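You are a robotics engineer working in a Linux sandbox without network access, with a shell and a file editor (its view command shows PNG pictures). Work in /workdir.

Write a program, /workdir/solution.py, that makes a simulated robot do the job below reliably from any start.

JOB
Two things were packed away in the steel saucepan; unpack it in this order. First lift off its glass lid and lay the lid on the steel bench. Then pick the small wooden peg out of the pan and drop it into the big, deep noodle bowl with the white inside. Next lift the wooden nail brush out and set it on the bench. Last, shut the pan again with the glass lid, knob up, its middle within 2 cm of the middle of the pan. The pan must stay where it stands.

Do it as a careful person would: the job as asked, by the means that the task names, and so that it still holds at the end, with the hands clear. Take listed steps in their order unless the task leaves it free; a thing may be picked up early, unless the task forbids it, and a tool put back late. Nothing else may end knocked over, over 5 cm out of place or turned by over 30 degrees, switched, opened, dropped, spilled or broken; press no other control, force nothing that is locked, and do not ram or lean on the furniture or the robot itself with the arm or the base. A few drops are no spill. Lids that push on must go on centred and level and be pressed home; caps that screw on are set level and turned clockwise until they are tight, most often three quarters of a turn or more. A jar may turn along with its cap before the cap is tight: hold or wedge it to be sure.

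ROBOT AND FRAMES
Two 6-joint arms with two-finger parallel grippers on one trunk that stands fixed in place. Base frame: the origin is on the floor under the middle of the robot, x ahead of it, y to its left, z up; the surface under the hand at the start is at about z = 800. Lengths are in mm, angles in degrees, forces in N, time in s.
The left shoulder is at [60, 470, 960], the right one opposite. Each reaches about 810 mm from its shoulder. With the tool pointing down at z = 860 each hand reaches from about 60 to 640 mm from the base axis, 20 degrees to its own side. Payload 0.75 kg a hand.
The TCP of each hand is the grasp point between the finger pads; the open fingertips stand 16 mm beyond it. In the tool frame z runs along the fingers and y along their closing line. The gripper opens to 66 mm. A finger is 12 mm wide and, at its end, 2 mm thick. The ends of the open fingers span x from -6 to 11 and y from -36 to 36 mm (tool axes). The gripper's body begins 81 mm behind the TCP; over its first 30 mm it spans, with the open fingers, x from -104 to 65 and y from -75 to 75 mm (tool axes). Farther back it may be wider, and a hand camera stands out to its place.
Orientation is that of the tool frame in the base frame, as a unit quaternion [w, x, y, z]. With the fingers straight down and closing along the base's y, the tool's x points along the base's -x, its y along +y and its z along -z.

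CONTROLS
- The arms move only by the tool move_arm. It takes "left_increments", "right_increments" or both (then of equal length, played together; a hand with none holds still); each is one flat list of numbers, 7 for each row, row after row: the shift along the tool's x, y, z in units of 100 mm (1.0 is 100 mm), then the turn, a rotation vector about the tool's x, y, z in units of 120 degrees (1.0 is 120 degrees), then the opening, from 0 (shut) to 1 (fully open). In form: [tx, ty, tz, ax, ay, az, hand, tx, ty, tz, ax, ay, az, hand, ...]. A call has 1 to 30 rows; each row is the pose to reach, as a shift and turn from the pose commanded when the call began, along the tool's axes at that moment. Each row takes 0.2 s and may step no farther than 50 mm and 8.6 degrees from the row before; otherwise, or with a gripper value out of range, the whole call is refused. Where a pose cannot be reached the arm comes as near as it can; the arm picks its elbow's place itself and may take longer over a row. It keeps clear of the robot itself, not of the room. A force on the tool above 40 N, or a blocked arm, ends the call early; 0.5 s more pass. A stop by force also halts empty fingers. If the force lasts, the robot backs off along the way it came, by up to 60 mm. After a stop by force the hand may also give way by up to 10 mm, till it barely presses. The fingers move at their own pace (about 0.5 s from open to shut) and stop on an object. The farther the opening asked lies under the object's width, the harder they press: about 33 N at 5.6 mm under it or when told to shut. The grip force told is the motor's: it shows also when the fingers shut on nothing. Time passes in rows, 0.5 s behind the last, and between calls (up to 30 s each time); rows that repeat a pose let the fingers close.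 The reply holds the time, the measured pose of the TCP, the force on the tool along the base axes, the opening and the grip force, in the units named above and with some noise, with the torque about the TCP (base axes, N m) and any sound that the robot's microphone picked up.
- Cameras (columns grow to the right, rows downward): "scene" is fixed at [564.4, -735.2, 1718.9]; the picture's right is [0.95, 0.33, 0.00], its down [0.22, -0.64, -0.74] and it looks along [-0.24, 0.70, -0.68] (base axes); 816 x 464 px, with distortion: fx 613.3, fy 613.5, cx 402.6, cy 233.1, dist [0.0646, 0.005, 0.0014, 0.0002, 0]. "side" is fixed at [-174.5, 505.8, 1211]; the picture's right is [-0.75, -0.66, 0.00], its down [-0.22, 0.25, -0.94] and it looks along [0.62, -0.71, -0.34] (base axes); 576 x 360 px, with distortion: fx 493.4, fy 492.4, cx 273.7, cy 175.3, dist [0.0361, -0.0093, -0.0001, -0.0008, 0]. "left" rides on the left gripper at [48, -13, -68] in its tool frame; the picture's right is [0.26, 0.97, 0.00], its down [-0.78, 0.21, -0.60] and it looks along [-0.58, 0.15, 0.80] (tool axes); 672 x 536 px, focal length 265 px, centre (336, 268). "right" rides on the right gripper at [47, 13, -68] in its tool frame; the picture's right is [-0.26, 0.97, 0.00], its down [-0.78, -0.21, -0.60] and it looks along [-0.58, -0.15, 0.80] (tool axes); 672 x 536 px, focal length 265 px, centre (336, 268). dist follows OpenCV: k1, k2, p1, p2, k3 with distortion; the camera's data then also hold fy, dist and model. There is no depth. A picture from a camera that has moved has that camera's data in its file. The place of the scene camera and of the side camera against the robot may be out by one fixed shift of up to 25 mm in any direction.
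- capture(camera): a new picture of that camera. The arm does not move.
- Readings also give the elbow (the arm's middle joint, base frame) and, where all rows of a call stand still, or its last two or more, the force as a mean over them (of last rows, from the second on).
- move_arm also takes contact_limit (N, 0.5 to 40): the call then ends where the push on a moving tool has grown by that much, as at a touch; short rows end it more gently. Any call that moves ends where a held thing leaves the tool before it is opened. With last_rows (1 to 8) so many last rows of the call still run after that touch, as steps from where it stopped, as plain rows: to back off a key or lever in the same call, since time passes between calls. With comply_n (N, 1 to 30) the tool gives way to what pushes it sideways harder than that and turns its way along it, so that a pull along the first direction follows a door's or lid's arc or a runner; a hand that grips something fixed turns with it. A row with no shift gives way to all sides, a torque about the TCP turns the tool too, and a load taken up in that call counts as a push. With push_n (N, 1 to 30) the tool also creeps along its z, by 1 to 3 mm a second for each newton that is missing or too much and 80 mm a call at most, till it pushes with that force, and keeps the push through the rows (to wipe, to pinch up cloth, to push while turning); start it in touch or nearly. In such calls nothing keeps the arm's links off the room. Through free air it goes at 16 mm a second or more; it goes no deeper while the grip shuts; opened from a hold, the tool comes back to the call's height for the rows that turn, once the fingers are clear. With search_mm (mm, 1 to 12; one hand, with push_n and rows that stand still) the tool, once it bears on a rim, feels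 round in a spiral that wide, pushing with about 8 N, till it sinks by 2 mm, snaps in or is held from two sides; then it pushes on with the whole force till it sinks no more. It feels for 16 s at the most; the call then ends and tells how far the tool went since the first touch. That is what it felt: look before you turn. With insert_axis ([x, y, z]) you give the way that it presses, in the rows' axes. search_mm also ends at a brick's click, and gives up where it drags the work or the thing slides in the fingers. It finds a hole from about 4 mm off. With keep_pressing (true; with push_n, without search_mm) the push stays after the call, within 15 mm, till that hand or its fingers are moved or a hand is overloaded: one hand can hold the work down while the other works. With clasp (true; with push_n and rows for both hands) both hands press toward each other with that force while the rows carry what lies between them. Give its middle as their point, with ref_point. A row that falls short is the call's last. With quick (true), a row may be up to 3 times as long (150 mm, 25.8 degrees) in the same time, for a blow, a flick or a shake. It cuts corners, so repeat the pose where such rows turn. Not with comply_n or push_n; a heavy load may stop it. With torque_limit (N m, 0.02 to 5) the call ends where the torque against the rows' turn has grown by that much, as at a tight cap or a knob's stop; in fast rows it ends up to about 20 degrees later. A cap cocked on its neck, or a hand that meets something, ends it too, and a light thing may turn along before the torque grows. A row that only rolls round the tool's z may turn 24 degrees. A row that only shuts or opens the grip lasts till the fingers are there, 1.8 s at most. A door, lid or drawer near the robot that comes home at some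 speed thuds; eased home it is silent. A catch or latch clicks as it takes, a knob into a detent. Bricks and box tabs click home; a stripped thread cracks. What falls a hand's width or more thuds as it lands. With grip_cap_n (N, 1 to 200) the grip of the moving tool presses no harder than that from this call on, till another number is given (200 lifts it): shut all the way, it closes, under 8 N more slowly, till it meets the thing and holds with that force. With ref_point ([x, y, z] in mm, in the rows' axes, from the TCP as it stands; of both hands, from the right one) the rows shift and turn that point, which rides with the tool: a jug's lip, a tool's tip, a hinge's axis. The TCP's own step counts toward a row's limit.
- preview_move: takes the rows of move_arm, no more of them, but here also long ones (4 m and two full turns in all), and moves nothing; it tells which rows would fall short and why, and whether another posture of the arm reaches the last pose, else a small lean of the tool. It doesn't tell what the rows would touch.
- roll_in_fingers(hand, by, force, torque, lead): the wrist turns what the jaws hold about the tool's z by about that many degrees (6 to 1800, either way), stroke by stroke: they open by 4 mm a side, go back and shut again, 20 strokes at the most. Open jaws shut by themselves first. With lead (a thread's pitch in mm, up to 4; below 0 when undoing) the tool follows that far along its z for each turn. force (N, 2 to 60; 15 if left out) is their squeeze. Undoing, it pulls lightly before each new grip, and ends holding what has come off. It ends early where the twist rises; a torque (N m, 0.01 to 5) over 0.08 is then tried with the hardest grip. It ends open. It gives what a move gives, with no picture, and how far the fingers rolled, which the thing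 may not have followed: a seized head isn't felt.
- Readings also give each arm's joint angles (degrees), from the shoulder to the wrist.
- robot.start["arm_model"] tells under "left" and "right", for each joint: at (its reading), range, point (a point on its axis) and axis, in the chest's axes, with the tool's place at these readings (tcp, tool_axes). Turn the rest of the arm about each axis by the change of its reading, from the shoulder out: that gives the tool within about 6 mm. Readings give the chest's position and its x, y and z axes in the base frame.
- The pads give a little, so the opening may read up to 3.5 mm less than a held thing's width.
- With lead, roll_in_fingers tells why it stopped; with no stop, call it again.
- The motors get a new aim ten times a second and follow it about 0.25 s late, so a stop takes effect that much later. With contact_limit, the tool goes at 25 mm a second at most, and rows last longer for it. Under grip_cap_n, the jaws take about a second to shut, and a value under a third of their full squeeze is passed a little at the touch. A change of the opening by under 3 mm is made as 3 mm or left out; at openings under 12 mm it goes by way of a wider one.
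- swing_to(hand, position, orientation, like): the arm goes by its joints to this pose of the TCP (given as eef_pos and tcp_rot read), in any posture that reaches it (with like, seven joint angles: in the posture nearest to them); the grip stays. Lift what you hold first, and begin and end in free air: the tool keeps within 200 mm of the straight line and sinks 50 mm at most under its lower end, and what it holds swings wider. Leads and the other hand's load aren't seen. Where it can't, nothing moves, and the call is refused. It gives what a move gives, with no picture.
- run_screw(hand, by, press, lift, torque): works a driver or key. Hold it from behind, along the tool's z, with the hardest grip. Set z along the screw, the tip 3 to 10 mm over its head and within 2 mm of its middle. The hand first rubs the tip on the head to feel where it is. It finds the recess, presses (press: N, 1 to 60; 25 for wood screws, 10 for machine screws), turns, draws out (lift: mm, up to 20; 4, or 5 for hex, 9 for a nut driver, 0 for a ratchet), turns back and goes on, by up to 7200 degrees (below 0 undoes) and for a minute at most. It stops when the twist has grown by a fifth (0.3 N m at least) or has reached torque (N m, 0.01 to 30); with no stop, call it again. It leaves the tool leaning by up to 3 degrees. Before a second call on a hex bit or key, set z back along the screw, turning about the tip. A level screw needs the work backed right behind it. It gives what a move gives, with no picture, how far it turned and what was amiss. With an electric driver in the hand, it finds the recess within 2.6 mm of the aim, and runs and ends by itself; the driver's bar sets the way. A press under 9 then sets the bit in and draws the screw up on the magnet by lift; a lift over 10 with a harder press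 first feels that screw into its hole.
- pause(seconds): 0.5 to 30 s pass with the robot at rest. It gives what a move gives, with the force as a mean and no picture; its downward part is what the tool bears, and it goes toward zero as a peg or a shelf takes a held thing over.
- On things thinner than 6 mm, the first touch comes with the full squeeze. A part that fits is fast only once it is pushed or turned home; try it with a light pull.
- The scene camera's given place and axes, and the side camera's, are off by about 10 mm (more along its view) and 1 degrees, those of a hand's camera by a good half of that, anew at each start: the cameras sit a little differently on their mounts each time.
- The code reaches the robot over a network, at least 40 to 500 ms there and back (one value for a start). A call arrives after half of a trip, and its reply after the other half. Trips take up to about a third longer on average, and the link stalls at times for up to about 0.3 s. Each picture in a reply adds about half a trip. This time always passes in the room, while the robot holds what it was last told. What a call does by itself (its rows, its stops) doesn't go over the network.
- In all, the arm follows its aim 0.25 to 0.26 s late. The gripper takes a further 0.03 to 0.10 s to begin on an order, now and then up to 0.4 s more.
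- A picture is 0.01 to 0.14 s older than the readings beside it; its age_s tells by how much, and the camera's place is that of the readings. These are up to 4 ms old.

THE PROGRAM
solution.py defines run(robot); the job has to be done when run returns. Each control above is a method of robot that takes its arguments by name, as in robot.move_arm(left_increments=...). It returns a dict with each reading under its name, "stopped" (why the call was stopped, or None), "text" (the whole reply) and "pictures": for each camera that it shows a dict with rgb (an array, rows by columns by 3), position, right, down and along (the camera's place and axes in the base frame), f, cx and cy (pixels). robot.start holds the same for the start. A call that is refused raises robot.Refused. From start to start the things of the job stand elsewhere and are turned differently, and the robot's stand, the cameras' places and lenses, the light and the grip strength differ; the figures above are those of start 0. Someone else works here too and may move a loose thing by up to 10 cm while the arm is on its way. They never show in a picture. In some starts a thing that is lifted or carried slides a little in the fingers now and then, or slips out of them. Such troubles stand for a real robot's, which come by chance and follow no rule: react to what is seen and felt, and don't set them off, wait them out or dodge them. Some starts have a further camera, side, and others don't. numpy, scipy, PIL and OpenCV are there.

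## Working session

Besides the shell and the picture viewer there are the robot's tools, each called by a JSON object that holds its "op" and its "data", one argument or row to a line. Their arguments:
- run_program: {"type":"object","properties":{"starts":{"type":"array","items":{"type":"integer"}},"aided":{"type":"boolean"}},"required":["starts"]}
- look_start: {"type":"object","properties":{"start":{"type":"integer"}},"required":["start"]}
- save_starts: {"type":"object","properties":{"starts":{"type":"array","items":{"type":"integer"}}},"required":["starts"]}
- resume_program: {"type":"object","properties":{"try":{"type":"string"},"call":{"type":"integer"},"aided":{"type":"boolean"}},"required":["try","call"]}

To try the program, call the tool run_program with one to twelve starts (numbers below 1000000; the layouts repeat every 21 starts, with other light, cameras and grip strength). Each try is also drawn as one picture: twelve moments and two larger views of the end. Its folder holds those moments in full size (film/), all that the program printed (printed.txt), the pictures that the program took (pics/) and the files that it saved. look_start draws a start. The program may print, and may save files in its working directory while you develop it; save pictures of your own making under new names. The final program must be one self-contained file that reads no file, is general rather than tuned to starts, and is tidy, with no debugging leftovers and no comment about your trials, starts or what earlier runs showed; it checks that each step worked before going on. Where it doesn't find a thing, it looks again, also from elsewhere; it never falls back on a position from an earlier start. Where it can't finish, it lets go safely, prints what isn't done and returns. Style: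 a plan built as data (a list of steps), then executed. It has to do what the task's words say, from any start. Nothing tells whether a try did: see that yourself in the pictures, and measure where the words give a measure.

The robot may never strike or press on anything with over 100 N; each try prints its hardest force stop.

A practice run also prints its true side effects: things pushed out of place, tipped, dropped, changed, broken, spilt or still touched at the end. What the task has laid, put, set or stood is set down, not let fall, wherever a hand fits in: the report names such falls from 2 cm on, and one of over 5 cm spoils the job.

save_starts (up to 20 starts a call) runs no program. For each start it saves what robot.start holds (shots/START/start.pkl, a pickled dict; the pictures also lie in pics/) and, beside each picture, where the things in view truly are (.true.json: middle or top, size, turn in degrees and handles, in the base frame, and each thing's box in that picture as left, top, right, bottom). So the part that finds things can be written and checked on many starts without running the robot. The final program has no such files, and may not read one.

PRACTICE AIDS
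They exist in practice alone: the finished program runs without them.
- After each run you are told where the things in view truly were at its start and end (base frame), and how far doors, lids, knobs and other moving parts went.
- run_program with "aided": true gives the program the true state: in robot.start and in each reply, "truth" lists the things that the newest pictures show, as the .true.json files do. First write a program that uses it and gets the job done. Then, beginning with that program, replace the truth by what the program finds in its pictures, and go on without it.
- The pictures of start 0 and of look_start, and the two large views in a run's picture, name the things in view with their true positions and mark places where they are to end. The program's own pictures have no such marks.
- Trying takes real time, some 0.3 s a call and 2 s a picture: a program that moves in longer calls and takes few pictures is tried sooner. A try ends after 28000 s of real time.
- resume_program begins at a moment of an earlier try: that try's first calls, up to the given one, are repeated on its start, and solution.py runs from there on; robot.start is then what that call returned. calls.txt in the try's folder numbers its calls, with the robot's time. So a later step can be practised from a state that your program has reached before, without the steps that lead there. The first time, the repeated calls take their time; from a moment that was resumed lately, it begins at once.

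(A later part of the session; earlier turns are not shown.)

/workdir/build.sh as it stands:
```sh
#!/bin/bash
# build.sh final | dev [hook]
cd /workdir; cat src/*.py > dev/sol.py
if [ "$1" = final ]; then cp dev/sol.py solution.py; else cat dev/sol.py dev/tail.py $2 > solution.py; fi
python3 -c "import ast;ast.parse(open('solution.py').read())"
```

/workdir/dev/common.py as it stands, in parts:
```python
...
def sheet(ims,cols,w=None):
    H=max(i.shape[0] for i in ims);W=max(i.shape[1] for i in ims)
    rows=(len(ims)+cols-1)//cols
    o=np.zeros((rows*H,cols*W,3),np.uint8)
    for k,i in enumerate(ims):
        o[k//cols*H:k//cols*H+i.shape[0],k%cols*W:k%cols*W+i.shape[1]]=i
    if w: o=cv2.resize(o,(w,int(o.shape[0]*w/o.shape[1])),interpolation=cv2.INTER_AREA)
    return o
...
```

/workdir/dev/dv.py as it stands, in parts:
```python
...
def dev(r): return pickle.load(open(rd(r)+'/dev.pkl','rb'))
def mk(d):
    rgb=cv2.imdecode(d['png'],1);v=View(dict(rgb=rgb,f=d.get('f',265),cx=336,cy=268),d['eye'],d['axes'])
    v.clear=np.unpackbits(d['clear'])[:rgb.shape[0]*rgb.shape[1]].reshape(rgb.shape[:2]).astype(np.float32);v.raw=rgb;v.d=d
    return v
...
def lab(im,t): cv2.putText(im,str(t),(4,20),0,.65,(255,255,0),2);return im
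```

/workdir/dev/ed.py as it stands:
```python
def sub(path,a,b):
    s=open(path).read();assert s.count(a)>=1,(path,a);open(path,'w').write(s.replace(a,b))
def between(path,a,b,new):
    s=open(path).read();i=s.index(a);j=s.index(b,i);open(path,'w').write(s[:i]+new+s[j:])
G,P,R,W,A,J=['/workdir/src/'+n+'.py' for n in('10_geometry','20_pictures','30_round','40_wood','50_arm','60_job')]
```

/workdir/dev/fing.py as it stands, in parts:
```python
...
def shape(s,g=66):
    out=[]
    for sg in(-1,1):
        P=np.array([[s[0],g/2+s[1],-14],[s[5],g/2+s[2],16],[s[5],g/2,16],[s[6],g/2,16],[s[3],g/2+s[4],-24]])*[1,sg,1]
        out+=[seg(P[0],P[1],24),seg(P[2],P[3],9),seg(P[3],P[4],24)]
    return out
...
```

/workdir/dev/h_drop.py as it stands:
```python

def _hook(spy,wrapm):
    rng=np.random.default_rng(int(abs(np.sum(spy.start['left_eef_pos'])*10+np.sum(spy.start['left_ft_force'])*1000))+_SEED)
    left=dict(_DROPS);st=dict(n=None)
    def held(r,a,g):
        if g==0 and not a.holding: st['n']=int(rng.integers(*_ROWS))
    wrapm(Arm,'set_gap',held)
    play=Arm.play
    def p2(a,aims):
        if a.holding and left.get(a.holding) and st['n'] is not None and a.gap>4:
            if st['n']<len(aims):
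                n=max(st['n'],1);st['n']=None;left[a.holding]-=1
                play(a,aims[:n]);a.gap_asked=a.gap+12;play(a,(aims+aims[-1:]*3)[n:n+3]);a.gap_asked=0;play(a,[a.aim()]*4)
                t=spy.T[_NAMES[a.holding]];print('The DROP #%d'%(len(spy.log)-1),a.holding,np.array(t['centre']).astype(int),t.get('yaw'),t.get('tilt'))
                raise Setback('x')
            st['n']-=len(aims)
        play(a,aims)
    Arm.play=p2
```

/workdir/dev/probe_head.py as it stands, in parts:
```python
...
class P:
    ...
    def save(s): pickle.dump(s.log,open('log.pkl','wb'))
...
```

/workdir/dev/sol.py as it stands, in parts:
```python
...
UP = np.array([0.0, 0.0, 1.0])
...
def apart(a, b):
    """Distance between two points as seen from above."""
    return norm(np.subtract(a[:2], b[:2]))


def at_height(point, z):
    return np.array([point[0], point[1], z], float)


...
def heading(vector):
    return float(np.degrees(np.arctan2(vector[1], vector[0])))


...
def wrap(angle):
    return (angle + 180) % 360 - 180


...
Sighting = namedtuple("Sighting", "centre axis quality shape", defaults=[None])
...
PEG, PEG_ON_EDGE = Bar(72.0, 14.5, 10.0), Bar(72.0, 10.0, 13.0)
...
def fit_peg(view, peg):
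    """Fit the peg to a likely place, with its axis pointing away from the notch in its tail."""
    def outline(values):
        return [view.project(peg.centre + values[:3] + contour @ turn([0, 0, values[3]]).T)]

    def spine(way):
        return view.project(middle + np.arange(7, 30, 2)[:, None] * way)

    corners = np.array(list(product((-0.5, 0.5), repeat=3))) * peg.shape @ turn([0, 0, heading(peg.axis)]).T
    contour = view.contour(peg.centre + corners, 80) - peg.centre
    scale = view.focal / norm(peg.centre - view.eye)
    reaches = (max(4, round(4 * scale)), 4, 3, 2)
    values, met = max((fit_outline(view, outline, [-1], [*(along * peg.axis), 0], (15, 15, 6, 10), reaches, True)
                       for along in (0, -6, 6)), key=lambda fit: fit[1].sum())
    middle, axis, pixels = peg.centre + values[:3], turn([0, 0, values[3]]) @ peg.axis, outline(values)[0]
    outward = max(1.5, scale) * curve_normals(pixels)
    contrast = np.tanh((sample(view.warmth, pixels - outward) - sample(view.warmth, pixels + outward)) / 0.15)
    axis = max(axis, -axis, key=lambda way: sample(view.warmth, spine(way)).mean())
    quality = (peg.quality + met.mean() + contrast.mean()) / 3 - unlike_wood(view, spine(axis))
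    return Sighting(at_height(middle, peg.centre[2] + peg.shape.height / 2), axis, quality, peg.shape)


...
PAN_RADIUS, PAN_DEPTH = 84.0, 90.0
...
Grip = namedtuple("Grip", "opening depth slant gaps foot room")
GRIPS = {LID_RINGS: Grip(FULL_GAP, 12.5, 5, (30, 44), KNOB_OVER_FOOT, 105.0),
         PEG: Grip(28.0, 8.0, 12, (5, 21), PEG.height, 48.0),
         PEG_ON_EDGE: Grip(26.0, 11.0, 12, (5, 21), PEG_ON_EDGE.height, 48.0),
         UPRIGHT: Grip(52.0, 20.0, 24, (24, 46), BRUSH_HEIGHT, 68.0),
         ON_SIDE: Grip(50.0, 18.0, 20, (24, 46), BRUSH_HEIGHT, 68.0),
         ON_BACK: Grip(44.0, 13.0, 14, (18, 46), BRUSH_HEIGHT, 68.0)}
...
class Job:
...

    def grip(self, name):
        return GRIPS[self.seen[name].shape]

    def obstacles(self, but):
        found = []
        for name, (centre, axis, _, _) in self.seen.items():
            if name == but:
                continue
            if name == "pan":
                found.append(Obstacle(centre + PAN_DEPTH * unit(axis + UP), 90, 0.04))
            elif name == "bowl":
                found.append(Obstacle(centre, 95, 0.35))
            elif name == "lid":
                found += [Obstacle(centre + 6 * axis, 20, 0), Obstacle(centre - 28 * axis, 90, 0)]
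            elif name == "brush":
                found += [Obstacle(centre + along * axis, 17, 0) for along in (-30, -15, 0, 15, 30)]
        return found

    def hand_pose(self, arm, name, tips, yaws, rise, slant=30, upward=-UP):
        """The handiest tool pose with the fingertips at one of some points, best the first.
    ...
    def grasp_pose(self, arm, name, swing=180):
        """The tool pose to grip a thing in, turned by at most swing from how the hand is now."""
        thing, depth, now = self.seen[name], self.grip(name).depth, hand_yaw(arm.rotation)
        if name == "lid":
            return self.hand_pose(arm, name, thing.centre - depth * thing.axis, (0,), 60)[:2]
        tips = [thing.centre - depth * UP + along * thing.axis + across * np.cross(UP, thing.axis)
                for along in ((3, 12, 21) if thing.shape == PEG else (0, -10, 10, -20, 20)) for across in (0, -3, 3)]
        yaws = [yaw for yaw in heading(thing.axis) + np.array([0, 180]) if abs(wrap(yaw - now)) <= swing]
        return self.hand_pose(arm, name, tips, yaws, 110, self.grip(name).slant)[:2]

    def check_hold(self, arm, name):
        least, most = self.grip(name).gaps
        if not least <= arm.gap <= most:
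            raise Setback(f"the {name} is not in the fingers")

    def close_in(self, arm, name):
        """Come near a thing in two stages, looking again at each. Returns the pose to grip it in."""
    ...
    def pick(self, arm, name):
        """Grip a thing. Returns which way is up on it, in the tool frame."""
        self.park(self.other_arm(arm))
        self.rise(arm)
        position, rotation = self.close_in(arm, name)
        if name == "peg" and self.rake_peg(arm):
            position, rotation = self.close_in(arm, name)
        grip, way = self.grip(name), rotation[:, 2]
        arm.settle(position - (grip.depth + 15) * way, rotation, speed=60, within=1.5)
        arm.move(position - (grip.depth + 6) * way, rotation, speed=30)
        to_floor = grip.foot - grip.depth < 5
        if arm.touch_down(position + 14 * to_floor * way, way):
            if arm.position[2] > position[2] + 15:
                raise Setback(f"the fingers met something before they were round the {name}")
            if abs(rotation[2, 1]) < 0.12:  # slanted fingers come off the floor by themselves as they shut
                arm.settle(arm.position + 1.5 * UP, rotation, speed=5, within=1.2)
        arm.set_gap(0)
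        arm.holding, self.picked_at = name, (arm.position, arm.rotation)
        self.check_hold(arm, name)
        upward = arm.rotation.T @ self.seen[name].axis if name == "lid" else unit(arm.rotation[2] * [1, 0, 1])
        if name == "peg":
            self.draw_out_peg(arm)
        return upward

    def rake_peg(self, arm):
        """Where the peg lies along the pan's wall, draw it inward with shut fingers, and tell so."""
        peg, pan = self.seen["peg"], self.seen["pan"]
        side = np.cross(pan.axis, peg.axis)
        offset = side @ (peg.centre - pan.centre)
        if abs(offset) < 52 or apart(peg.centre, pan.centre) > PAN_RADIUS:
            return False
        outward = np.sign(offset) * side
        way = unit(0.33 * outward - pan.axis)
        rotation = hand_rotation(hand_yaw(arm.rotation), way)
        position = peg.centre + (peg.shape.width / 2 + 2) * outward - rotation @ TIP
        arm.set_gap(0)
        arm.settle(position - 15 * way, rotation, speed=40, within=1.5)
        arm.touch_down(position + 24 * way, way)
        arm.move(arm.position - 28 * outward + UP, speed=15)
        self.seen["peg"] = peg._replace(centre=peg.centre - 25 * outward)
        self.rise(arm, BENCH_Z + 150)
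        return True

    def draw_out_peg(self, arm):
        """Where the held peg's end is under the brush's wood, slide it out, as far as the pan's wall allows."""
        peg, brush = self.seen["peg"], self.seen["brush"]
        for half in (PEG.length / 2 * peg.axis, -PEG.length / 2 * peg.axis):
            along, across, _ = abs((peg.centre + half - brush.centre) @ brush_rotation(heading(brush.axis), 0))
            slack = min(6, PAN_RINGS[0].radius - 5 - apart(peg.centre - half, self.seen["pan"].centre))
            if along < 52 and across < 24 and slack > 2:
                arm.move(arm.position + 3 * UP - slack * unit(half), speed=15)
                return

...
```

```bash
cd /workdir && grep  "touchview\|The #\|gap 0\|touch " runs/024_start25/trace.txt | sed -n 4,22p | cut -c1-120; V=$(grep touchview runs/024_start25/trace.txt | awk '{print $2}' | sed -n 2,7p | paste -sd,); python3 - <<E
import sys;sys.path.insert(0,'/workdir/dev')
from dv import *
D=dev((24,'25'));save('/workdir/v/a.png',sheet([lab(cv2.resize(mk(D['views'][n]).raw[130:370,210:470],None,fx=1.6,fy=1.6),str(n)) for n in [$V]],3))
E
```

```text
  touch True [374.8 446.4 856. ]
  touch True [310.9 150.  823.5]
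  touchview 22
  gap 0 -> 14.4 [311.5 149.2 824.8] yaw -8 lean 4 F [-1.1  1.4  0.5]
The #69 [-27   0   9] y-90 t3 r27 ok sl-1 g14.4 pan 0
  gap 0 -> 0.0 [302.8 125.  856.3] yaw 153 lean 16 F [ 1.8 -2.4  5.9]
      mv l 178s [287. 111. 842.] miss [-0.2  2.1 -3.7] yaw 153 lean 16 F [  8.1 -10.4  -3.5] gap 0.0
      mv l 180s [287. 111. 842.] miss [-0.5  1.1 -1.7] yaw 153 lean 16 F [-0.7  0.9 -8.2] gap 0.0
      mv l 181s [287. 111. 842.] miss [-0.1 -0.8 -0.1] yaw 153 lean 16 F [ 0.5  0.  -6.3] gap 0.0
      nd [-0.21 -0.28 -2.51] [287.4 109.1 842.9] F [ 2.3 -1.2 -4. ] gap 0.0
      nd [-0.55  0.32 -2.64] [288.6 107.4 843.4] F [ 2.  -2.5 -2.2] gap 0.0
      nd [-1.14  0.34 -2.82] [289.1 106.4 843.6] F [ 5.3 -6.2  1.2] gap 0.0
      nd [-1.25  0.34 -2.93] [288.6 105.5 843.4] F [ 4.9 -7.4  1.6] gap 0.0
      nd [-1.16  0.34 -3.06] [286.7 106.2 840.7] F [ 5.2 -5.7  2.1] gap 0.0
      nd [-0.34  0.34 -2.95] [287.  105.7 840.2] F [ 3.7 -5.1  4.1] gap 0.0
      nd [-0.52  0.34 -2.98] [286.  106.1 838.4] F [ 4.4 -3.7  3.6] gap 0.0
      nd [-0.11  0.34 -2.9 ] [286.3 105.2 837.3] F [ 0.7 -1.1  5.3] gap 0.0
      nd [-0.32  0.34 -2.96] [286.5 105.  835.1] F [ 2.2 -2.7  6.1] gap 0.0
      nd [-0.52  0.34 -2.89] [286.1 105.8 832.7] F [ 2.5 -2.8  6. ] gap 0.0
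```

View /workdir/v/a.png

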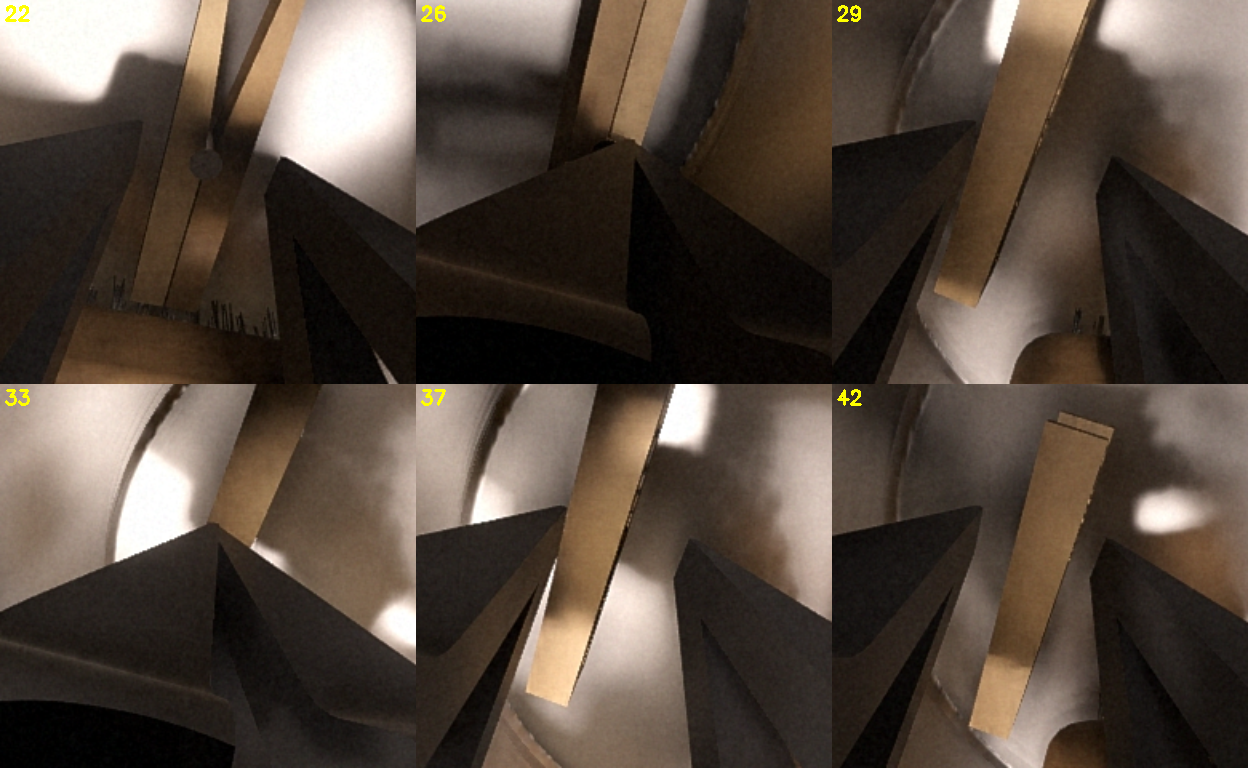

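```bash
cd /workdir && python3 - <<'E'
import sys;sys.path.insert(0,'dev')
from ed import *
sub(J,'''        if name == "peg" and self.rake_peg(arm):
            position, rotation = self.close_in(arm, name)
''','')
between(J,'    def rake_peg','    def draw_out_peg','')
between(J,'    def grip(self, name):','    def obstacles','''    def grip(self, name):
        """How to grip a thing. Along the pan's wall the fingers slant, and get down round the peg only if less open."""
        thing, grip = self.seen[name], GRIPS[self.seen[name].shape]
        if name != "peg" or apart(thing.centre, self.seen["pan"].centre) > PAN_RADIUS:
            return grip
        off_middle = abs(np.cross(UP, thing.axis) @ (thing.centre - self.seen["pan"].centre))
        return grip._replace(opening=grip.opening - np.interp(off_middle, (44, 58), (0, 8)))

''')
sub(J,'Grip(28.0, 8.0, 12','Grip(30.0, 8.0, 16');sub(J,'Grip(26.0, 11.0, 12','Grip(28.0, 11.0, 16')
between(J,'        tips = [thing.centre - depth * UP + along','    def check_hold','''        alongs = (3, 12, 21) if thing.shape == PEG else (0, -10, 10, -20, 20)
        tips = [thing.centre - depth * UP + along * thing.axis + across * np.cross(UP, thing.axis)
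                for along in alongs for across in ((0,) if name == "peg" else (0, -3, 3))]
        yaws = [yaw for yaw in heading(thing.axis) + np.array([0, 180]) if abs(wrap(yaw - now)) <= swing]
        position, rotation = self.hand_pose(arm, name, tips, yaws, 110, self.grip(name).slant)[:2]
        if name == "peg":  # slanted fingers have to pass its top in their middle
            position = position + depth * rotation[2, 1] * rotation[:, 1]
        return position, rotation

''')
sub(W,'''    return Sighting(at_height(middle, peg.centre[2] + peg.shape.height / 2), axis, quality, peg.shape)''',
'''    sight = middle + peg.shape.height / 2 * UP - view.eye
    return Sighting(view.eye + sight * (1 - values[2] / sight[2]), axis, quality, peg.shape)''')
E
(cat dev/h_wall.py; echo "_SEED=1;_NAME='peg';_N=9;_R=(58,68);_H=15;_L=36;_M=76") > /tmp/h.py; ./build.sh dev /tmp/h.py
```

```text
(no output)
```

{"op": "run_program", "data": {
  "starts": [25,31,24],
  "aided": true
}}

```text
start 25: the program ran to its end; ended at 593 s after 331 calls; force stops 0; side effects: none; picture: runs/025_start25/film.png
truly, at the start (base frame, mm): saucepan lid middle [323.0, 150.0, 920.0], turned 0.0 degrees; steel bench top [420.0, -50.0, 800.0], turned -90.0 degrees; bag peg middle [300.0, 154.0, 813.0], turned -90.0 degrees; noodle bowl middle [323.0, -146.0, 842.0], turned -156.0 degrees; nail brush middle [351.0, 150.0, 828.0], turned -90.0 degrees; saucepan middle [409.0, 150.0, 858.0], turned 0.0 degrees; bag peg's sprung half middle [305.0, 146.0, 813.0], turned to -0.0 degrees (shut 0.0, open 15.0); tumbler middle [550.0, 150.0, 846.0], turned -90.0 degrees; teapot lid middle [570.0, -58.0, 903.0], turned 80.0 degrees; handleless tea cup middle [535.0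, 65.0, 839.0], turned -90.0 degrees; mug middle [550.0, 275.0, 847.0], turned -70.0 degrees; teapot middle [570.0, -60.0, 847.0], turned 80.0 degrees; toaster browning dial middle [647.0, 160.0, 838.0], turned to 100.0 degrees (shut 0.0, open 250.0); toaster cancel button middle [650.0, 220.0, 838.0], slid to -0.0 (shut 0.0, open 2.0)
truly, at the end (base frame, mm): saucepan lid middle [370.0, 423.0, 829.0], turned 2.0 degrees; steel bench top [420.0, -50.0, 800.0], turned -90.0 degrees; bag peg middle [254.0, 142.0, 817.0], turned -5.0 degrees; noodle bowl middle [323.0, -146.0, 842.0], turned -156.0 degrees; nail brush middle [341.0, 172.0, 826.0], turned -81.0 degrees; saucepan middle [394.0, 176.0, 854.0], turned 6.0 degrees; slice of bread middle [379.0, -580.0, 813.0]; bread plate middle [380.0, -580.0, 808.0], turned -90.0 degrees; mug middle [550.0, 275.0, 847.0], turned -70.0 degrees; bag peg's sprung half middle [257.0, 138.0, 809.0], turned to -0.0 degrees (shut 0.0, open 15.0); microwave door middle [628.0, -654.0, 941.0], turned to 0.0 degrees (shut 0.0, open 100.0)
truly, parts that move: bag peg's sprung half turns from 0 (shut) to 15 (open) degrees: -0 at the start, -0 to -0 on the way, -0 at the end; toaster browning dial turns from 0 (shut) to 250 (open) degrees: 100 at the start, 100 to 100 on the way, 100 at the end; toaster cancel button slides from 0 (shut) to 2 (open) mm: -0 at the start, -0 to -0 on the way, -0 at the end; microwave door turns from 0 (shut) to 100 (open) degrees: 0 at the start, 0 to 0 on the way, 0 at the end; rice cooker heat dial turns from 210 (shut) to 0 (open) degrees: 210 at the start, 210 to 210 on the way, 210 at the end; top bench unit drawer slides from 0 (shut) to 605 (open) mm: 0 at the start, 0 to 0 on the way,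 0 at the end; kettle switch turns from 0 (shut) to 14 (open) degrees: 0 at the start, 0 to 0 on the way, 0 at the end
The #66 [-27   0   9] y-90 t3 r27 ok sl-0 g14.4 pan 0
The #94 [-64  10   9] y-11 t93 r65 ok sl-20 g9.6 pan 2
The #122 [-37 -51  10] y11 t92 r63 ok sl-19 g9.6 pan 1
The #154 [-61  25   9] y-11 t93 r66 ok sl20 g9.3 pan 6
The #186 [-59   2  10] y-11 t87 r59 ok sl-16 g9.6 pan 0
The #213 [-26 -51  11] y0 t89 r57 ok sl-20 g9.6 pan 0
The #248 [-60   0   9] y-11 t87 r60 ok sl-16 g9.6 pan 1
The #276 [-39  53  10] y-11 t92 r66 ok sl19 g9.3 pan 8
The #305 [-56  22   9] y-7 t88 r61 ok sl19 g9.6 pan 1

start 31: the program ran to its end; ended at 561 s after 325 calls; force stops 0; side effects: none; picture: runs/025_start31/film.png
truly, at the start (base frame, mm): saucepan lid middle [323.0, 150.0, 920.0], turned 0.0 degrees; steel bench top [420.0, -50.0, 800.0], turned -90.0 degrees; bag peg middle [300.0, 154.0, 813.0], turned -90.0 degrees; noodle bowl middle [313.0, -244.0, 842.0], turned -10.0 degrees; nail brush middle [351.0, 150.0, 828.0], turned -90.0 degrees; saucepan middle [409.0, 150.0, 858.0], turned 0.0 degrees; bag peg's sprung half middle [305.0, 146.0, 813.0], turned to -0.0 degrees (shut 0.0, open 15.0); mug middle [550.0, 275.0, 847.0], turned -70.0 degrees; tumbler middle [550.0, 150.0, 846.0], turned -90.0 degrees; teapot lid middle [570.0, -58.0, 903.0], turned 80.0 degrees; handleless tea cup middle [535.0, 65.0, 839.0], turned -90.0 degrees; teapot middle [570.0, -60.0, 847.0], turned 80.0 degrees; toaster cancel button middle [650.0, 220.0, 838.0], slid to -0.0 (shut 0.0, open 2.0); toaster browning dial middle [647.0, 160.0, 838.0], turned to 100.0 degrees (shut 0.0, open 250.0); mug middle [610.0, 390.0, 847.0], turned -120.0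 degrees; toaster lever middle [756.0, 190.0, 926.0], slid to -0.0 (shut 0.0, open 76.0)
truly, at the end (base frame, mm): saucepan lid middle [371.0, 419.0, 829.0], turned 3.0 degrees; steel bench top [420.0, -50.0, 800.0], turned -90.0 degrees; bag peg middle [257.0, 143.0, 811.0], turned -175.0 degrees; noodle bowl middle [313.0, -244.0, 842.0], turned -10.0 degrees; nail brush middle [336.0, 148.0, 827.0], turned -90.0 degrees; saucepan middle [393.0, 149.0, 857.0], turned 0.0 degrees; slice of bread middle [379.0, -580.0, 813.0]; bread plate middle [380.0, -580.0, 808.0], turned -90.0 degrees; mug middle [550.0, 275.0, 847.0], turned -70.0 degrees; bag peg's sprung half middle [249.0, 137.0, 811.0], turned to -0.0 degrees (shut 0.0, open 15.0); mug middle [610.0, 390.0, 847.0], turned -120.0 degrees
truly, parts that move: bag peg's sprung half turns from 0 (shut) to 15 (open) degrees: -0 at the start, -0 to -0 on the way, -0 at the end; toaster cancel button slides from 0 (shut) to 2 (open) mm: -0 at the start, -0 to -0 on the way, -0 at the end; toaster browning dial turns from 0 (shut) to 250 (open) degrees: 100 at the start, 100 to 100 on the way, 100 at the end; toaster lever slides from 0 (shut) to 76 (open) mm: -0 at the start, -0 to -0 on the way, -0 at the end; microwave door turns from 0 (shut) to 100 (open) degrees: 0 at the start, 0 to 0 on the way, 0 at the end; rice cooker heat dial turns from 210 (shut) to 0 (open) degrees: 210 at the start, 210 to 210 on the way, 210 at the end; kitchen scale tare button slides from 0 (shut) to 2 (open) mm: -0 at the start, -0 to -0 on the way, -0 at the end; kettle switch turns from 0 (shut) to 14 (open) degrees: 0 at the start, 0 to 0 on the way, 0 at the end
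The #73 [-27   0   9] y-90 t3 r27 ok sl-1 g14.3 pan 0
The #102 [-55 -30   8] y-153 t3 r63 FAIL g0.0 pan 5
Trying the peg is not in the fingers
The #124 [-56 -31   7] y-151 t3 r64 ok sl-22 g14.3 pan 1
The #151 [-38 -45   8] y-122 t3 r59 ok sl-16 g14.3 pan 2
The #182 [-55 -29   8] y-153 t3 r63 ok sl-19 g14.2 pan 1
The #213 [-56 -14   7] y-158 t3 r58 ok sl-16 g14.3 pan 0
The #240 [-48  40   7] y-37 t3 r63 ok sl19 g14.3 pan 3
The #266 [-51 -24   7] y-154 t3 r57 ok sl-15 g14.4 pan 0
The #295 [-41 -46   7] y-129 t3 r62 ok sl-20 g14.4 pan 1

start 24: the program ran to its end; ended at 678 s after 369 calls; force stops 1, the hardest at 41 N; side effects: none; picture: runs/025_start24/film.png
truly, at the start (base frame, mm): saucepan lid middle [323.0, 150.0, 920.0], turned 0.0 degrees; steel bench top [420.0, -50.0, 800.0], turned -90.0 degrees; bag peg middle [300.0, 154.0, 813.0], turned -90.0 degrees; noodle bowl middle [360.0, -121.0, 842.0], turned 77.0 degrees; nail brush middle [351.0, 150.0, 828.0], turned -90.0 degrees; saucepan middle [409.0, 150.0, 858.0], turned 0.0 degrees; bag peg's sprung half middle [305.0, 146.0, 813.0], turned to -0.0 degrees (shut 0.0, open 15.0); teapot lid middle [570.0, -58.0, 903.0], turned 80.0 degrees; handleless tea cup middle [535.0, 65.0, 839.0], turned -90.0 degrees; teapot middle [570.0, -60.0, 847.0], turned 80.0 degrees; tumbler middle [550.0, 150.0, 846.0], turned -90.0 degrees; mug middle [550.0, 275.0, 847.0], turned -70.0 degrees
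truly, at the end (base frame, mm): saucepan lid middle [371.0, 435.0, 829.0], turned 0.0 degrees; steel bench top [420.0, -50.0, 800.0], turned -90.0 degrees; noodle bowl middle [360.0, -121.0, 842.0], turned 77.0 degrees; nail brush middle [338.0, 125.0, 822.0], turned -93.0 degrees; saucepan middle [387.0, 117.0, 849.0], turned -8.0 degrees; slice of bread middle [379.0, -580.0, 813.0]; bread plate middle [380.0, -580.0, 808.0], turned -90.0 degrees; mug middle [550.0, 275.0, 847.0], turned -70.0 degrees; microwave door middle [628.0, -654.0, 941.0], turned to 0.0 degrees (shut 0.0, open 100.0)
truly, parts that move: bag peg's sprung half turns from 0 (shut) to 15 (open) degrees: -0 at the start, -0 to -0 on the way, -0 at the end; microwave door turns from 0 (shut) to 100 (open) degrees: 0 at the start, 0 to 0 on the way, 0 at the end; toaster browning dial turns from 0 (shut) to 250 (open) degrees: 100 at the start, 100 to 100 on the way, 100 at the end; toaster cancel button slides from 0 (shut) to 2 (open) mm: -0 at the start, -0 to -0 on the way, -0 at the end; rice cooker heat dial turns from 210 (shut) to 0 (open) degrees: 210 at the start, 210 to 210 on the way, 210 at the end; kettle switch turns from 0 (shut) to 14 (open) degrees: 0 at the start, 0 to 0 on the way, 0 at the end
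The #68 [-27   0   9] y-90 t3 r27 ok sl0 g14.1 pan 0
The #98 [-29 -53   8] y64 t3 r61 ok sl-17 g14.3 pan 17
Trying stopped in row 9 (left hand): the force on the too
The #208 [-30 -51   6] y59 t0 r60 ok sl-20 g14.3 pan 2
The #235 [-39  52   6] y-47 t0 r66 ok sl-20 g14.3 pan 4
The #263 [-57 -28   6] y31 t0 r64 FAIL g0.0 pan 11
Trying the peg is not in the fingers
The #286 [-58 -31   6] y31 t0 r66 ok sl-24 g14.1 pan 2
The #312 [-56 -26   6] y32 t0 r62 ok sl-15 g14.2 pan 6
The #338 [-62   0   6] y-3 t0 r62 ok sl-20 g14.1 pan 0
The #364 [-53 -40   6] y42 t0 r67 FAIL g28.1 pan 0
Trying the peg is no longer where it was
```

```bash
cd /workdir && python3 dev/ev.py '025*' | grep '==\| pan' | sed 's/-> .*|//' | cut -c1-130
```

```text
== 025_start24
 #109 214s pan [ 0 -2  0]  l z835 [307  99 833] yaw -25 lean 17 gap 21.0 
 #110 215s pan [ 0 -2  1]  l z833 [306  98 832] yaw -25 lean 17 gap 20.8 
 #112 217s pan [ 2 -5 -1]  l z832 [305  95 830] yaw -25 lean 17 gap 20.6 
 #113 218s pan [ 1 -4  0]  l z830 [305  94 828] yaw -25 lean 18 gap 20.6 
 #114 220s pan [ 1 -2  0]  l z828 [305  93 827] yaw -25 lean 18 gap 20.5 
 #115 221s pan [ 1 -4  0]  l z827 [306  92 826] yaw -25 lean 18 gap 20.5 
 #119 229s pan [ -1 -12  -9]  l z827 [305  92 942] yaw -25 lean 18 gap 14.3 
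 #122 240s pan [-5  5  0]  l z960 [290 191 886] yaw -139 lean 23 gap 14.1 stopped in row 9 (le
 #223 375s pan [ 0 -2  0]  l z825 [305  86 826] yaw -29 lean 21 gap 21.4 
 #232 400s pan [-2  2  0]  l z834 [289 182 987] yaw -135 lean 21 gap 30.2 
 #253 442s pan [-2  2  0]  l z825 [284 183 945] yaw -135 lean 20 gap 14.3 
 #258 455s pan [-2 -1  0]  l z834 [276 111 834] yaw -57 lean 25 gap 30.1 
 #271 483s pan [-2 -1  0]  l z845 [272 113 838] yaw -57 lean 17 gap 21.2 
 #274 487s pan [-2 -1  0]  l z833 [270 112 831] yaw -58 lean 17 gap 21.2 
 #280 494s pan [-4 -2  0]  l z828 [269 108 832] yaw -58 lean 18 gap 0.0 
 #305 540s pan [-2  0  0]  l z827 [264 103 946] yaw -56 lean 25 gap 14.1 
 #323 577s pan [-2 -2  0]  l z831 [263 105 828] yaw -56 lean 17 gap 21.6 
 #326 580s pan [-2 -1  0]  l z825 [260 105 825] yaw -56 lean 17 gap 21.6 
== 025_start25
 #90 156s pan [-2  1  0]  l z960 [281 160 837] yaw -93 lean 21 gap 14.4 
 #113 195s pan [-2  0  0]  l z822 [268 163 822] yaw -107 lean 16 gap 9.6 
 #149 262s pan [-3  2  0]  l z960 [272 174 835] yaw -115 lean 22 gap 9.6 
 #165 293s pan [-2  1 -1]  l z836 [273 187 833] yaw 58 lean 18 gap 20.2 
 #169 297s pan [-2  2  0]  l z827 [270 188 825] yaw 58 lean 18 gap 20.2 
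 #262 457s pan [-2  0  0]  l z824 [262 154 822] yaw -87 lean 11 gap 18.9 
 #273 480s pan [-1  2  0]  l z834 [291 204 834] yaw 30 lean 23 gap 27.5 
 #288 506s pan [ 0  7 -1]  l z838 [291 211 835] yaw 28 lean 22 gap 20.2 
 #289 507s pan [0 3 0]  l z835 [291 212 833] yaw 28 lean 22 gap 20.2 
 #291 509s pan [ 0  3 -1]  l z831 [290 213 828] yaw 28 lean 22 gap 19.8 
 #317 562s pan [-1  4  0]  l z829 [267 197 827] yaw 65 lean 18 gap 20.2 
== 025_start31
 #120 199s pan [-4 -3  0]  l z820 [278 118 824] yaw -69 lean 19 gap 0.0 
 #169 281s pan [-1 -3  0]  l z820 [287  97 820] yaw -37 lean 11 gap 21.8 
 #205 345s pan [-2 -1  0]  l z822 [269 111 952] yaw -69 lean 15 gap 14.2 
 #234 401s pan [-2  1  0]  l z955 [285 182 835] yaw 38 lean 19 gap 14.3 
 #236 403s pan [-2  2 -1]  l z833 [286 181 830] yaw 37 lean 18 gap 30.4 
 #252 428s pan [-2  2  0]  l z827 [278 182 826] yaw 50 lean 19 gap 21.8 
 #258 438s pan [-1  2  0]  l z823 [277 183 945] yaw 50 lean 19 gap 14.3 
 #322 552s pan [-2 -1  0]  l z954 [254 137 831] yaw -82 lean 17 gap 14.3 
```

```bash
cd /workdir && sed -i '/touchview/d' dev/h_wall.py; (cat dev/h_wall.py; echo "_SEED=1;_NAME='brush';_N=8;_R=(25,50);_H=55;_L=40;_M=66") > /tmp/h.py; ./build.sh dev /tmp/h.py
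```

```text
(no output)
```

{"op": "run_program", "data": {
  "starts": [25,28,32],
  "aided": true
}}

```text
start 25: the program ran to its end; ended at 592 s after 330 calls; force stops 0; side effects: nail brush tipped; nail brush was let fall 3 cm into its place; picture: runs/026_start25/film.png
truly, at the start (base frame, mm): saucepan lid middle [323.0, 150.0, 920.0], turned 0.0 degrees; steel bench top [420.0, -50.0, 800.0], turned -90.0 degrees; bag peg middle [300.0, 154.0, 813.0], turned -90.0 degrees; noodle bowl middle [323.0, -146.0, 842.0], turned -156.0 degrees; nail brush middle [351.0, 150.0, 828.0], turned -90.0 degrees; saucepan middle [409.0, 150.0, 858.0], turned 0.0 degrees; bag peg's sprung half middle [305.0, 146.0, 813.0], turned to -0.0 degrees (shut 0.0, open 15.0); tumbler middle [550.0, 150.0, 846.0], turned -90.0 degrees; teapot lid middle [570.0, -58.0, 903.0], turned 80.0 degrees; handleless tea cup middle [535.0, 65.0, 839.0], turned -90.0 degrees; mug middle [550.0, 275.0, 847.0], turned -70.0 degrees; teapot middle [570.0, -60.0, 847.0], turned 80.0 degrees; toaster browning dial middle [647.0, 160.0, 838.0], turned to 100.0 degrees (shut 0.0, open 250.0); toaster cancel button middle [650.0, 220.0, 838.0], slid to -0.0 (shut 0.0, open 2.0)
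truly, at the end (base frame, mm): saucepan lid middle [361.0, 424.0, 829.0], turned 2.0 degrees; steel bench top [420.0, -50.0, 800.0], turned -90.0 degrees; bag peg middle [329.0, -147.0, 819.0], turned -151.0 degrees; noodle bowl middle [323.0, -146.0, 842.0], turned -156.0 degrees; nail brush middle [342.0, 191.0, 827.0], turned -24.0 degrees; saucepan middle [409.0, 153.0, 858.0], turned 1.0 degrees; slice of bread middle [379.0, -580.0, 813.0]; bread plate middle [380.0, -580.0, 808.0], turned -90.0 degrees; mug middle [550.0, 275.0, 847.0], turned -70.0 degrees; bag peg's sprung half middle [324.0, -155.0, 820.0], turned to -0.0 degrees (shut 0.0, open 15.0); microwave door middle [628.0, -654.0, 941.0], turned to 0.0 degrees (shut 0.0, open 100.0); mug middle [610.0, 390.0, 847.0], turned -120.0 degrees
truly, parts that move: bag peg's sprung half turns from 0 (shut) to 15 (open) degrees: -0 at the start, -0 to -0 on the way, -0 at the end; toaster browning dial turns from 0 (shut) to 250 (open) degrees: 100 at the start, 100 to 100 on the way, 100 at the end; toaster cancel button slides from 0 (shut) to 2 (open) mm: -0 at the start, -0 to -0 on the way, -0 at the end; microwave door turns from 0 (shut) to 100 (open) degrees: 0 at the start, 0 to 0 on the way, 0 at the end; rice cooker heat dial turns from 210 (shut) to 0 (open) degrees: 210 at the start, 210 to 210 on the way, 210 at the end; top bench unit drawer slides from 0 (shut) to 605 (open) mm: 0 at the start, 0 to 0 on the way, 0 at the end; kettle switch turns from 0 (shut) to 14 (open) degrees: 0 at the start, 0 to 0 on the way, 0 at the end; toaster lever slides from 0 (shut) to 76 (open) mm: -0 at the start, -0 to -0 on the way, -0 at the end
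The #104 [21  0 36] y-90 t3 r22 ok sl3 g35.2 pan 0
The #133 [30 -1 36] y-115 t3 r31 ok sl7 g35.5 pan 0
The #167 [-48  -2  32] y-80 t177 r48 ok sl-11 g27.5 pan 1
The #198 [24  9 36] y-40 t177 r26 ok sl3 g27.2 pan 0
The #223 [-23 -23  33] y-24 t177 r33 ok sl-3 g27.5 pan 0
The #247 [-34 -23  32] y-57 t177 r41 ok sl-11 g27.5 pan 0
The #274 [-51  -9  32] y-83 t177 r52 ok sl-14 g27.5 pan 1
The #302 [  2 -30  34] y40 t177 r30 ok sl-7 g27.5 pan 0

start 28: the program ran to its end; ended at 620 s after 314 calls; force stops 0; side effects: nail brush tipped; picture: runs/026_start28/film.png
truly, at the start (base frame, mm): saucepan lid middle [323.0, 150.0, 920.0], turned 0.0 degrees; steel bench top [420.0, -50.0, 800.0], turned -90.0 degrees; bag peg middle [300.0, 154.0, 813.0], turned -90.0 degrees; noodle bowl middle [328.0, -125.0, 842.0], turned -117.0 degrees; nail brush middle [351.0, 150.0, 828.0], turned -90.0 degrees; saucepan middle [409.0, 150.0, 858.0], turned 0.0 degrees; bag peg's sprung half middle [305.0, 146.0, 813.0], turned to -0.0 degrees (shut 0.0, open 15.0); teapot lid middle [570.0, -58.0, 903.0], turned 80.0 degrees; tumbler middle [550.0, 150.0, 846.0], turned -90.0 degrees; handleless tea cup middle [535.0, 65.0, 839.0], turned -90.0 degrees; mug middle [550.0, 275.0, 847.0], turned -70.0 degrees; teapot middle [570.0, -60.0, 847.0], turned 80.0 degrees; toaster browning dial middle [647.0, 160.0, 838.0], turned to 100.0 degrees (shut 0.0, open 250.0); toaster cancel button middle [650.0, 220.0, 838.0], slid to -0.0 (shut 0.0, open 2.0); mug middle [610.0, 390.0, 847.0], turned -120.0 degrees
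truly, at the end (base frame, mm): saucepan lid middle [368.0, 411.0, 829.0], turned 0.0 degrees; steel bench top [420.0, -50.0, 800.0], turned -90.0 degrees; bag peg middle [332.0, -127.0, 819.0], turned -161.0 degrees; noodle bowl middle [328.0, -125.0, 842.0], turned -117.0 degrees; nail brush middle [297.0, 108.0, 824.0], turned 142.0 degrees; saucepan middle [408.0, 150.0, 858.0], turned 0.0 degrees; slice of bread middle [379.0, -580.0, 813.0]; bread plate middle [380.0, -580.0, 808.0], turned -90.0 degrees; mug middle [550.0, 275.0, 847.0], turned -70.0 degrees; bag peg's sprung half middle [326.0, -135.0, 820.0], turned to -0.0 degrees (shut 0.0, open 15.0); mug middle [610.0, 390.0, 847.0], turned -120.0 degrees
truly, parts that move: bag peg's sprung half turns from 0 (shut) to 15 (open) degrees: -0 at the start, -0 to -0 on the way, -0 at the end; toaster browning dial turns from 0 (shut) to 250 (open) degrees: 100 at the start, 100 to 100 on the way, 100 at the end; toaster cancel button slides from 0 (shut) to 2 (open) mm: -0 at the start, -0 to -0 on the way, -0 at the end; microwave door turns from 0 (shut) to 100 (open) degrees: 0 at the start, 0 to 0 on the way, 0 at the end; rice cooker heat dial turns from 210 (shut) to 0 (open) degrees: 210 at the start, 210 to 210 on the way, 210 at the end; kettle switch turns from 0 (shut) to 14 (open) degrees: 0 at the start, 0 to 0 on the way, 0 at the end; toaster lever slides from 0 (shut) to 76 (open) mm: -0 at the start, -0 to -0 on the way, -0 at the end
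The #102 [21  0 36] y-90 t3 r22 ok sl3 g34.9 pan 0
The #130 [25 -2 36] y-93 t3 r26 ok sl8 g35.2 pan 0
The #159 [-28  35  33] y-141 t177 r45 ok sl-11 g27.0 pan 0
The #188 [ 18 -34  35] y-140 t177 r39 ok sl11 g27.0 pan 0
The #213 [-37   6  32] y-124 t177 r38 ok sl4 g27.0 pan 0
The #242 [-31 -14  33] y132 t177 r34 ok sl-3 g27.0 pan 0
The #267 [10 23 35] y167 t177 r25 ok sl2 g27.0 pan 0
The #292 [ 1 24 34] y-164 t177 r24 ok sl3 g27.2 pan 0

start 32: the program ran to its end; ended at 569 s after 312 calls; force stops 0; side effects: nail brush tipped; picture: runs/026_start32/film.png
truly, at the start (base frame, mm): saucepan lid middle [373.0, 200.0, 920.0], turned 0.0 degrees; steel bench top [470.0, 0.0, 800.0], turned -90.0 degrees; bag peg middle [350.0, 204.0, 813.0], turned -90.0 degrees; noodle bowl middle [368.0, -145.0, 842.0], turned 11.0 degrees; nail brush middle [401.0, 200.0, 828.0], turned -90.0 degrees; saucepan middle [459.0, 200.0, 858.0], turned 0.0 degrees; bag peg's sprung half middle [355.0, 196.0, 813.0], turned to -0.0 degrees (shut 0.0, open 15.0); mug middle [600.0, 325.0, 847.0], turned -70.0 degrees; tumbler middle [600.0, 200.0, 846.0], turned -90.0 degrees; handleless tea cup middle [585.0, 115.0, 839.0], turned -90.0 degrees; teapot lid middle [620.0, -8.0, 903.0], turned 80.0 degrees; teapot middle [620.0, -10.0, 847.0], turned 80.0 degrees; toaster browning dial middle [697.0, 210.0, 838.0], turned to 100.0 degrees (shut 0.0, open 250.0); toaster cancel button middle [700.0, 270.0, 838.0], slid to -0.0 (shut 0.0, open 2.0)
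truly, at the end (base frame, mm): saucepan lid middle [398.0, 429.0, 829.0], turned -1.0 degrees; steel bench top [470.0, 0.0, 800.0], turned -90.0 degrees; bag peg middle [374.0, -146.0, 819.0], turned -149.0 degrees; noodle bowl middle [368.0, -145.0, 842.0], turned 11.0 degrees; nail brush middle [379.0, 152.0, 827.0], turned 16.0 degrees; saucepan middle [458.0, 196.0, 858.0], turned 2.0 degrees; slice of bread middle [429.0, -530.0, 813.0]; bread plate middle [430.0, -530.0, 808.0], turned -90.0 degrees; bag peg's sprung half middle [369.0, -155.0, 820.0], turned to -0.0 degrees (shut 0.0, open 15.0)
truly, parts that move: bag peg's sprung half turns from 0 (shut) to 15 (open) degrees: -0 at the start, -0 to -0 on the way, -0 at the end; toaster browning dial turns from 0 (shut) to 250 (open) degrees: 100 at the start, 100 to 100 on the way, 100 at the end; toaster cancel button slides from 0 (shut) to 2 (open) mm: -0 at the start, -0 to -0 on the way, -0 at the end; rice cooker heat dial turns from 210 (shut) to 0 (open) degrees: 210 at the start, 210 to 210 on the way, 210 at the end; kitchen scale tare button slides from 0 (shut) to 2 (open) mm: -0 at the start, -0 to -0 on the way, -0 at the end; toaster lever slides from 0 (shut) to 76 (open) mm: -0 at the start, -0 to -0 on the way, -0 at the end
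The #102 [21  0 36] y-90 t3 r22 FAIL g0.0 pan 0
Trying stopped in row 9 (left hand): the held thing left 
The #130 [18  1 36] y-90 t3 r19 FAIL g0.0 pan 0
Trying stopped in row 8 (left hand): the held thing left 
The #153 [16  0 36] y-92 t3 r17 ok sl0 g35.0 pan 0
The #179 [29  2 36] y-67 t3 r30 ok sl8 g35.0 pan 0
The #206 [-13  35  33] y15 t3 r37 ok sl16 g36.9 pan 0
The #235 [-2 10 34] y-11 t3 r10 FAIL g0.0 pan 0
Trying stopped in row 11 (left hand): the held thing left
The #258 [-3 28 34] y-15 t77 r28 ok sl3 g33.1 pan 0
The #284 [-35 -28  33] y-64 t74 r45 ok sl-14 g34.2 pan 0
```

```bash
cd /workdir && (cat dev/h_drop.py; echo "_SEED=2;_DROPS=dict(lid=3);_ROWS=(2,22)") > /tmp/h.py; ./build.sh dev /tmp/h.py; grep -l "held thing left" runs/0[01]*/trace.txt | while read f; do grep -v "nd \|mv " $f | awk -v f=$f '/gap 0 ->/{g=$4; p=$0} /!!.*held thing left/{getline; getline; print f, g, substr(p,index(p,"["),24), "->", substr($0,index($0,"["),24)}'; done | sed 's/runs.//;s/.trace.txt//' | grep -v "^01[89]" | head -50
```

```text
008_start2 35.4 [299.4 141.3 836.1] yaw  -> [298.6 141.1 918.7] yaw 
008_start5 35.1 [352.1 199.5 836.8] yaw  -> [350.5 200.4 923.5] yaw 
010_start5 35.4 [351.5 201.2 841.1] yaw  -> [351.7 201.5 917.4] yaw 
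010_start9 35.2 [343.3 145.3 838.7] yaw  -> [343.5 147.1 907.5] yaw 
011_start4 39.5 [374.6 444.4 858.4] yaw  -> [374.7 444.3 900.3] yaw 
011_start4 38.2 [372.2 447.8 855.2] yaw  -> [372.3 447.3 949.4] yaw 
011_start9 35.3 [344.7 143.9 841.2] yaw  -> [340.7 393.  954.1] yaw 
016_start19 39.0 [371.7 378.5 856.4] yaw  -> [370.7 378.6 894.6] yaw 
016_start20 35.0 [349.6  97.3 840.2] yaw  -> [350.2  98.7 906.1] yaw 
016_start20 39.4 [374.7 380.5 857.1] yaw  -> [372.7 381.7 897.1] yaw 
017_start18 35.1 [344.2  94.4 840.8] yaw  -> [364.3 484.  951.7] yaw 
017_start22 35.0 [348.8 146.6 838.7] yaw  -> [348.9 147.2 917.3] yaw 
017_start29 39.0 [473.  418.8 856.3] yaw  -> [471.1 418.4 929.4] yaw 
017_start30 38.6 [376.1 400.9 855.7] yaw  -> [376.1 401.  972.9] yaw 
017_start33 35.2 [351.7 146.4 838.7] yaw  -> [352.1 147.2 932.6] yaw 
```

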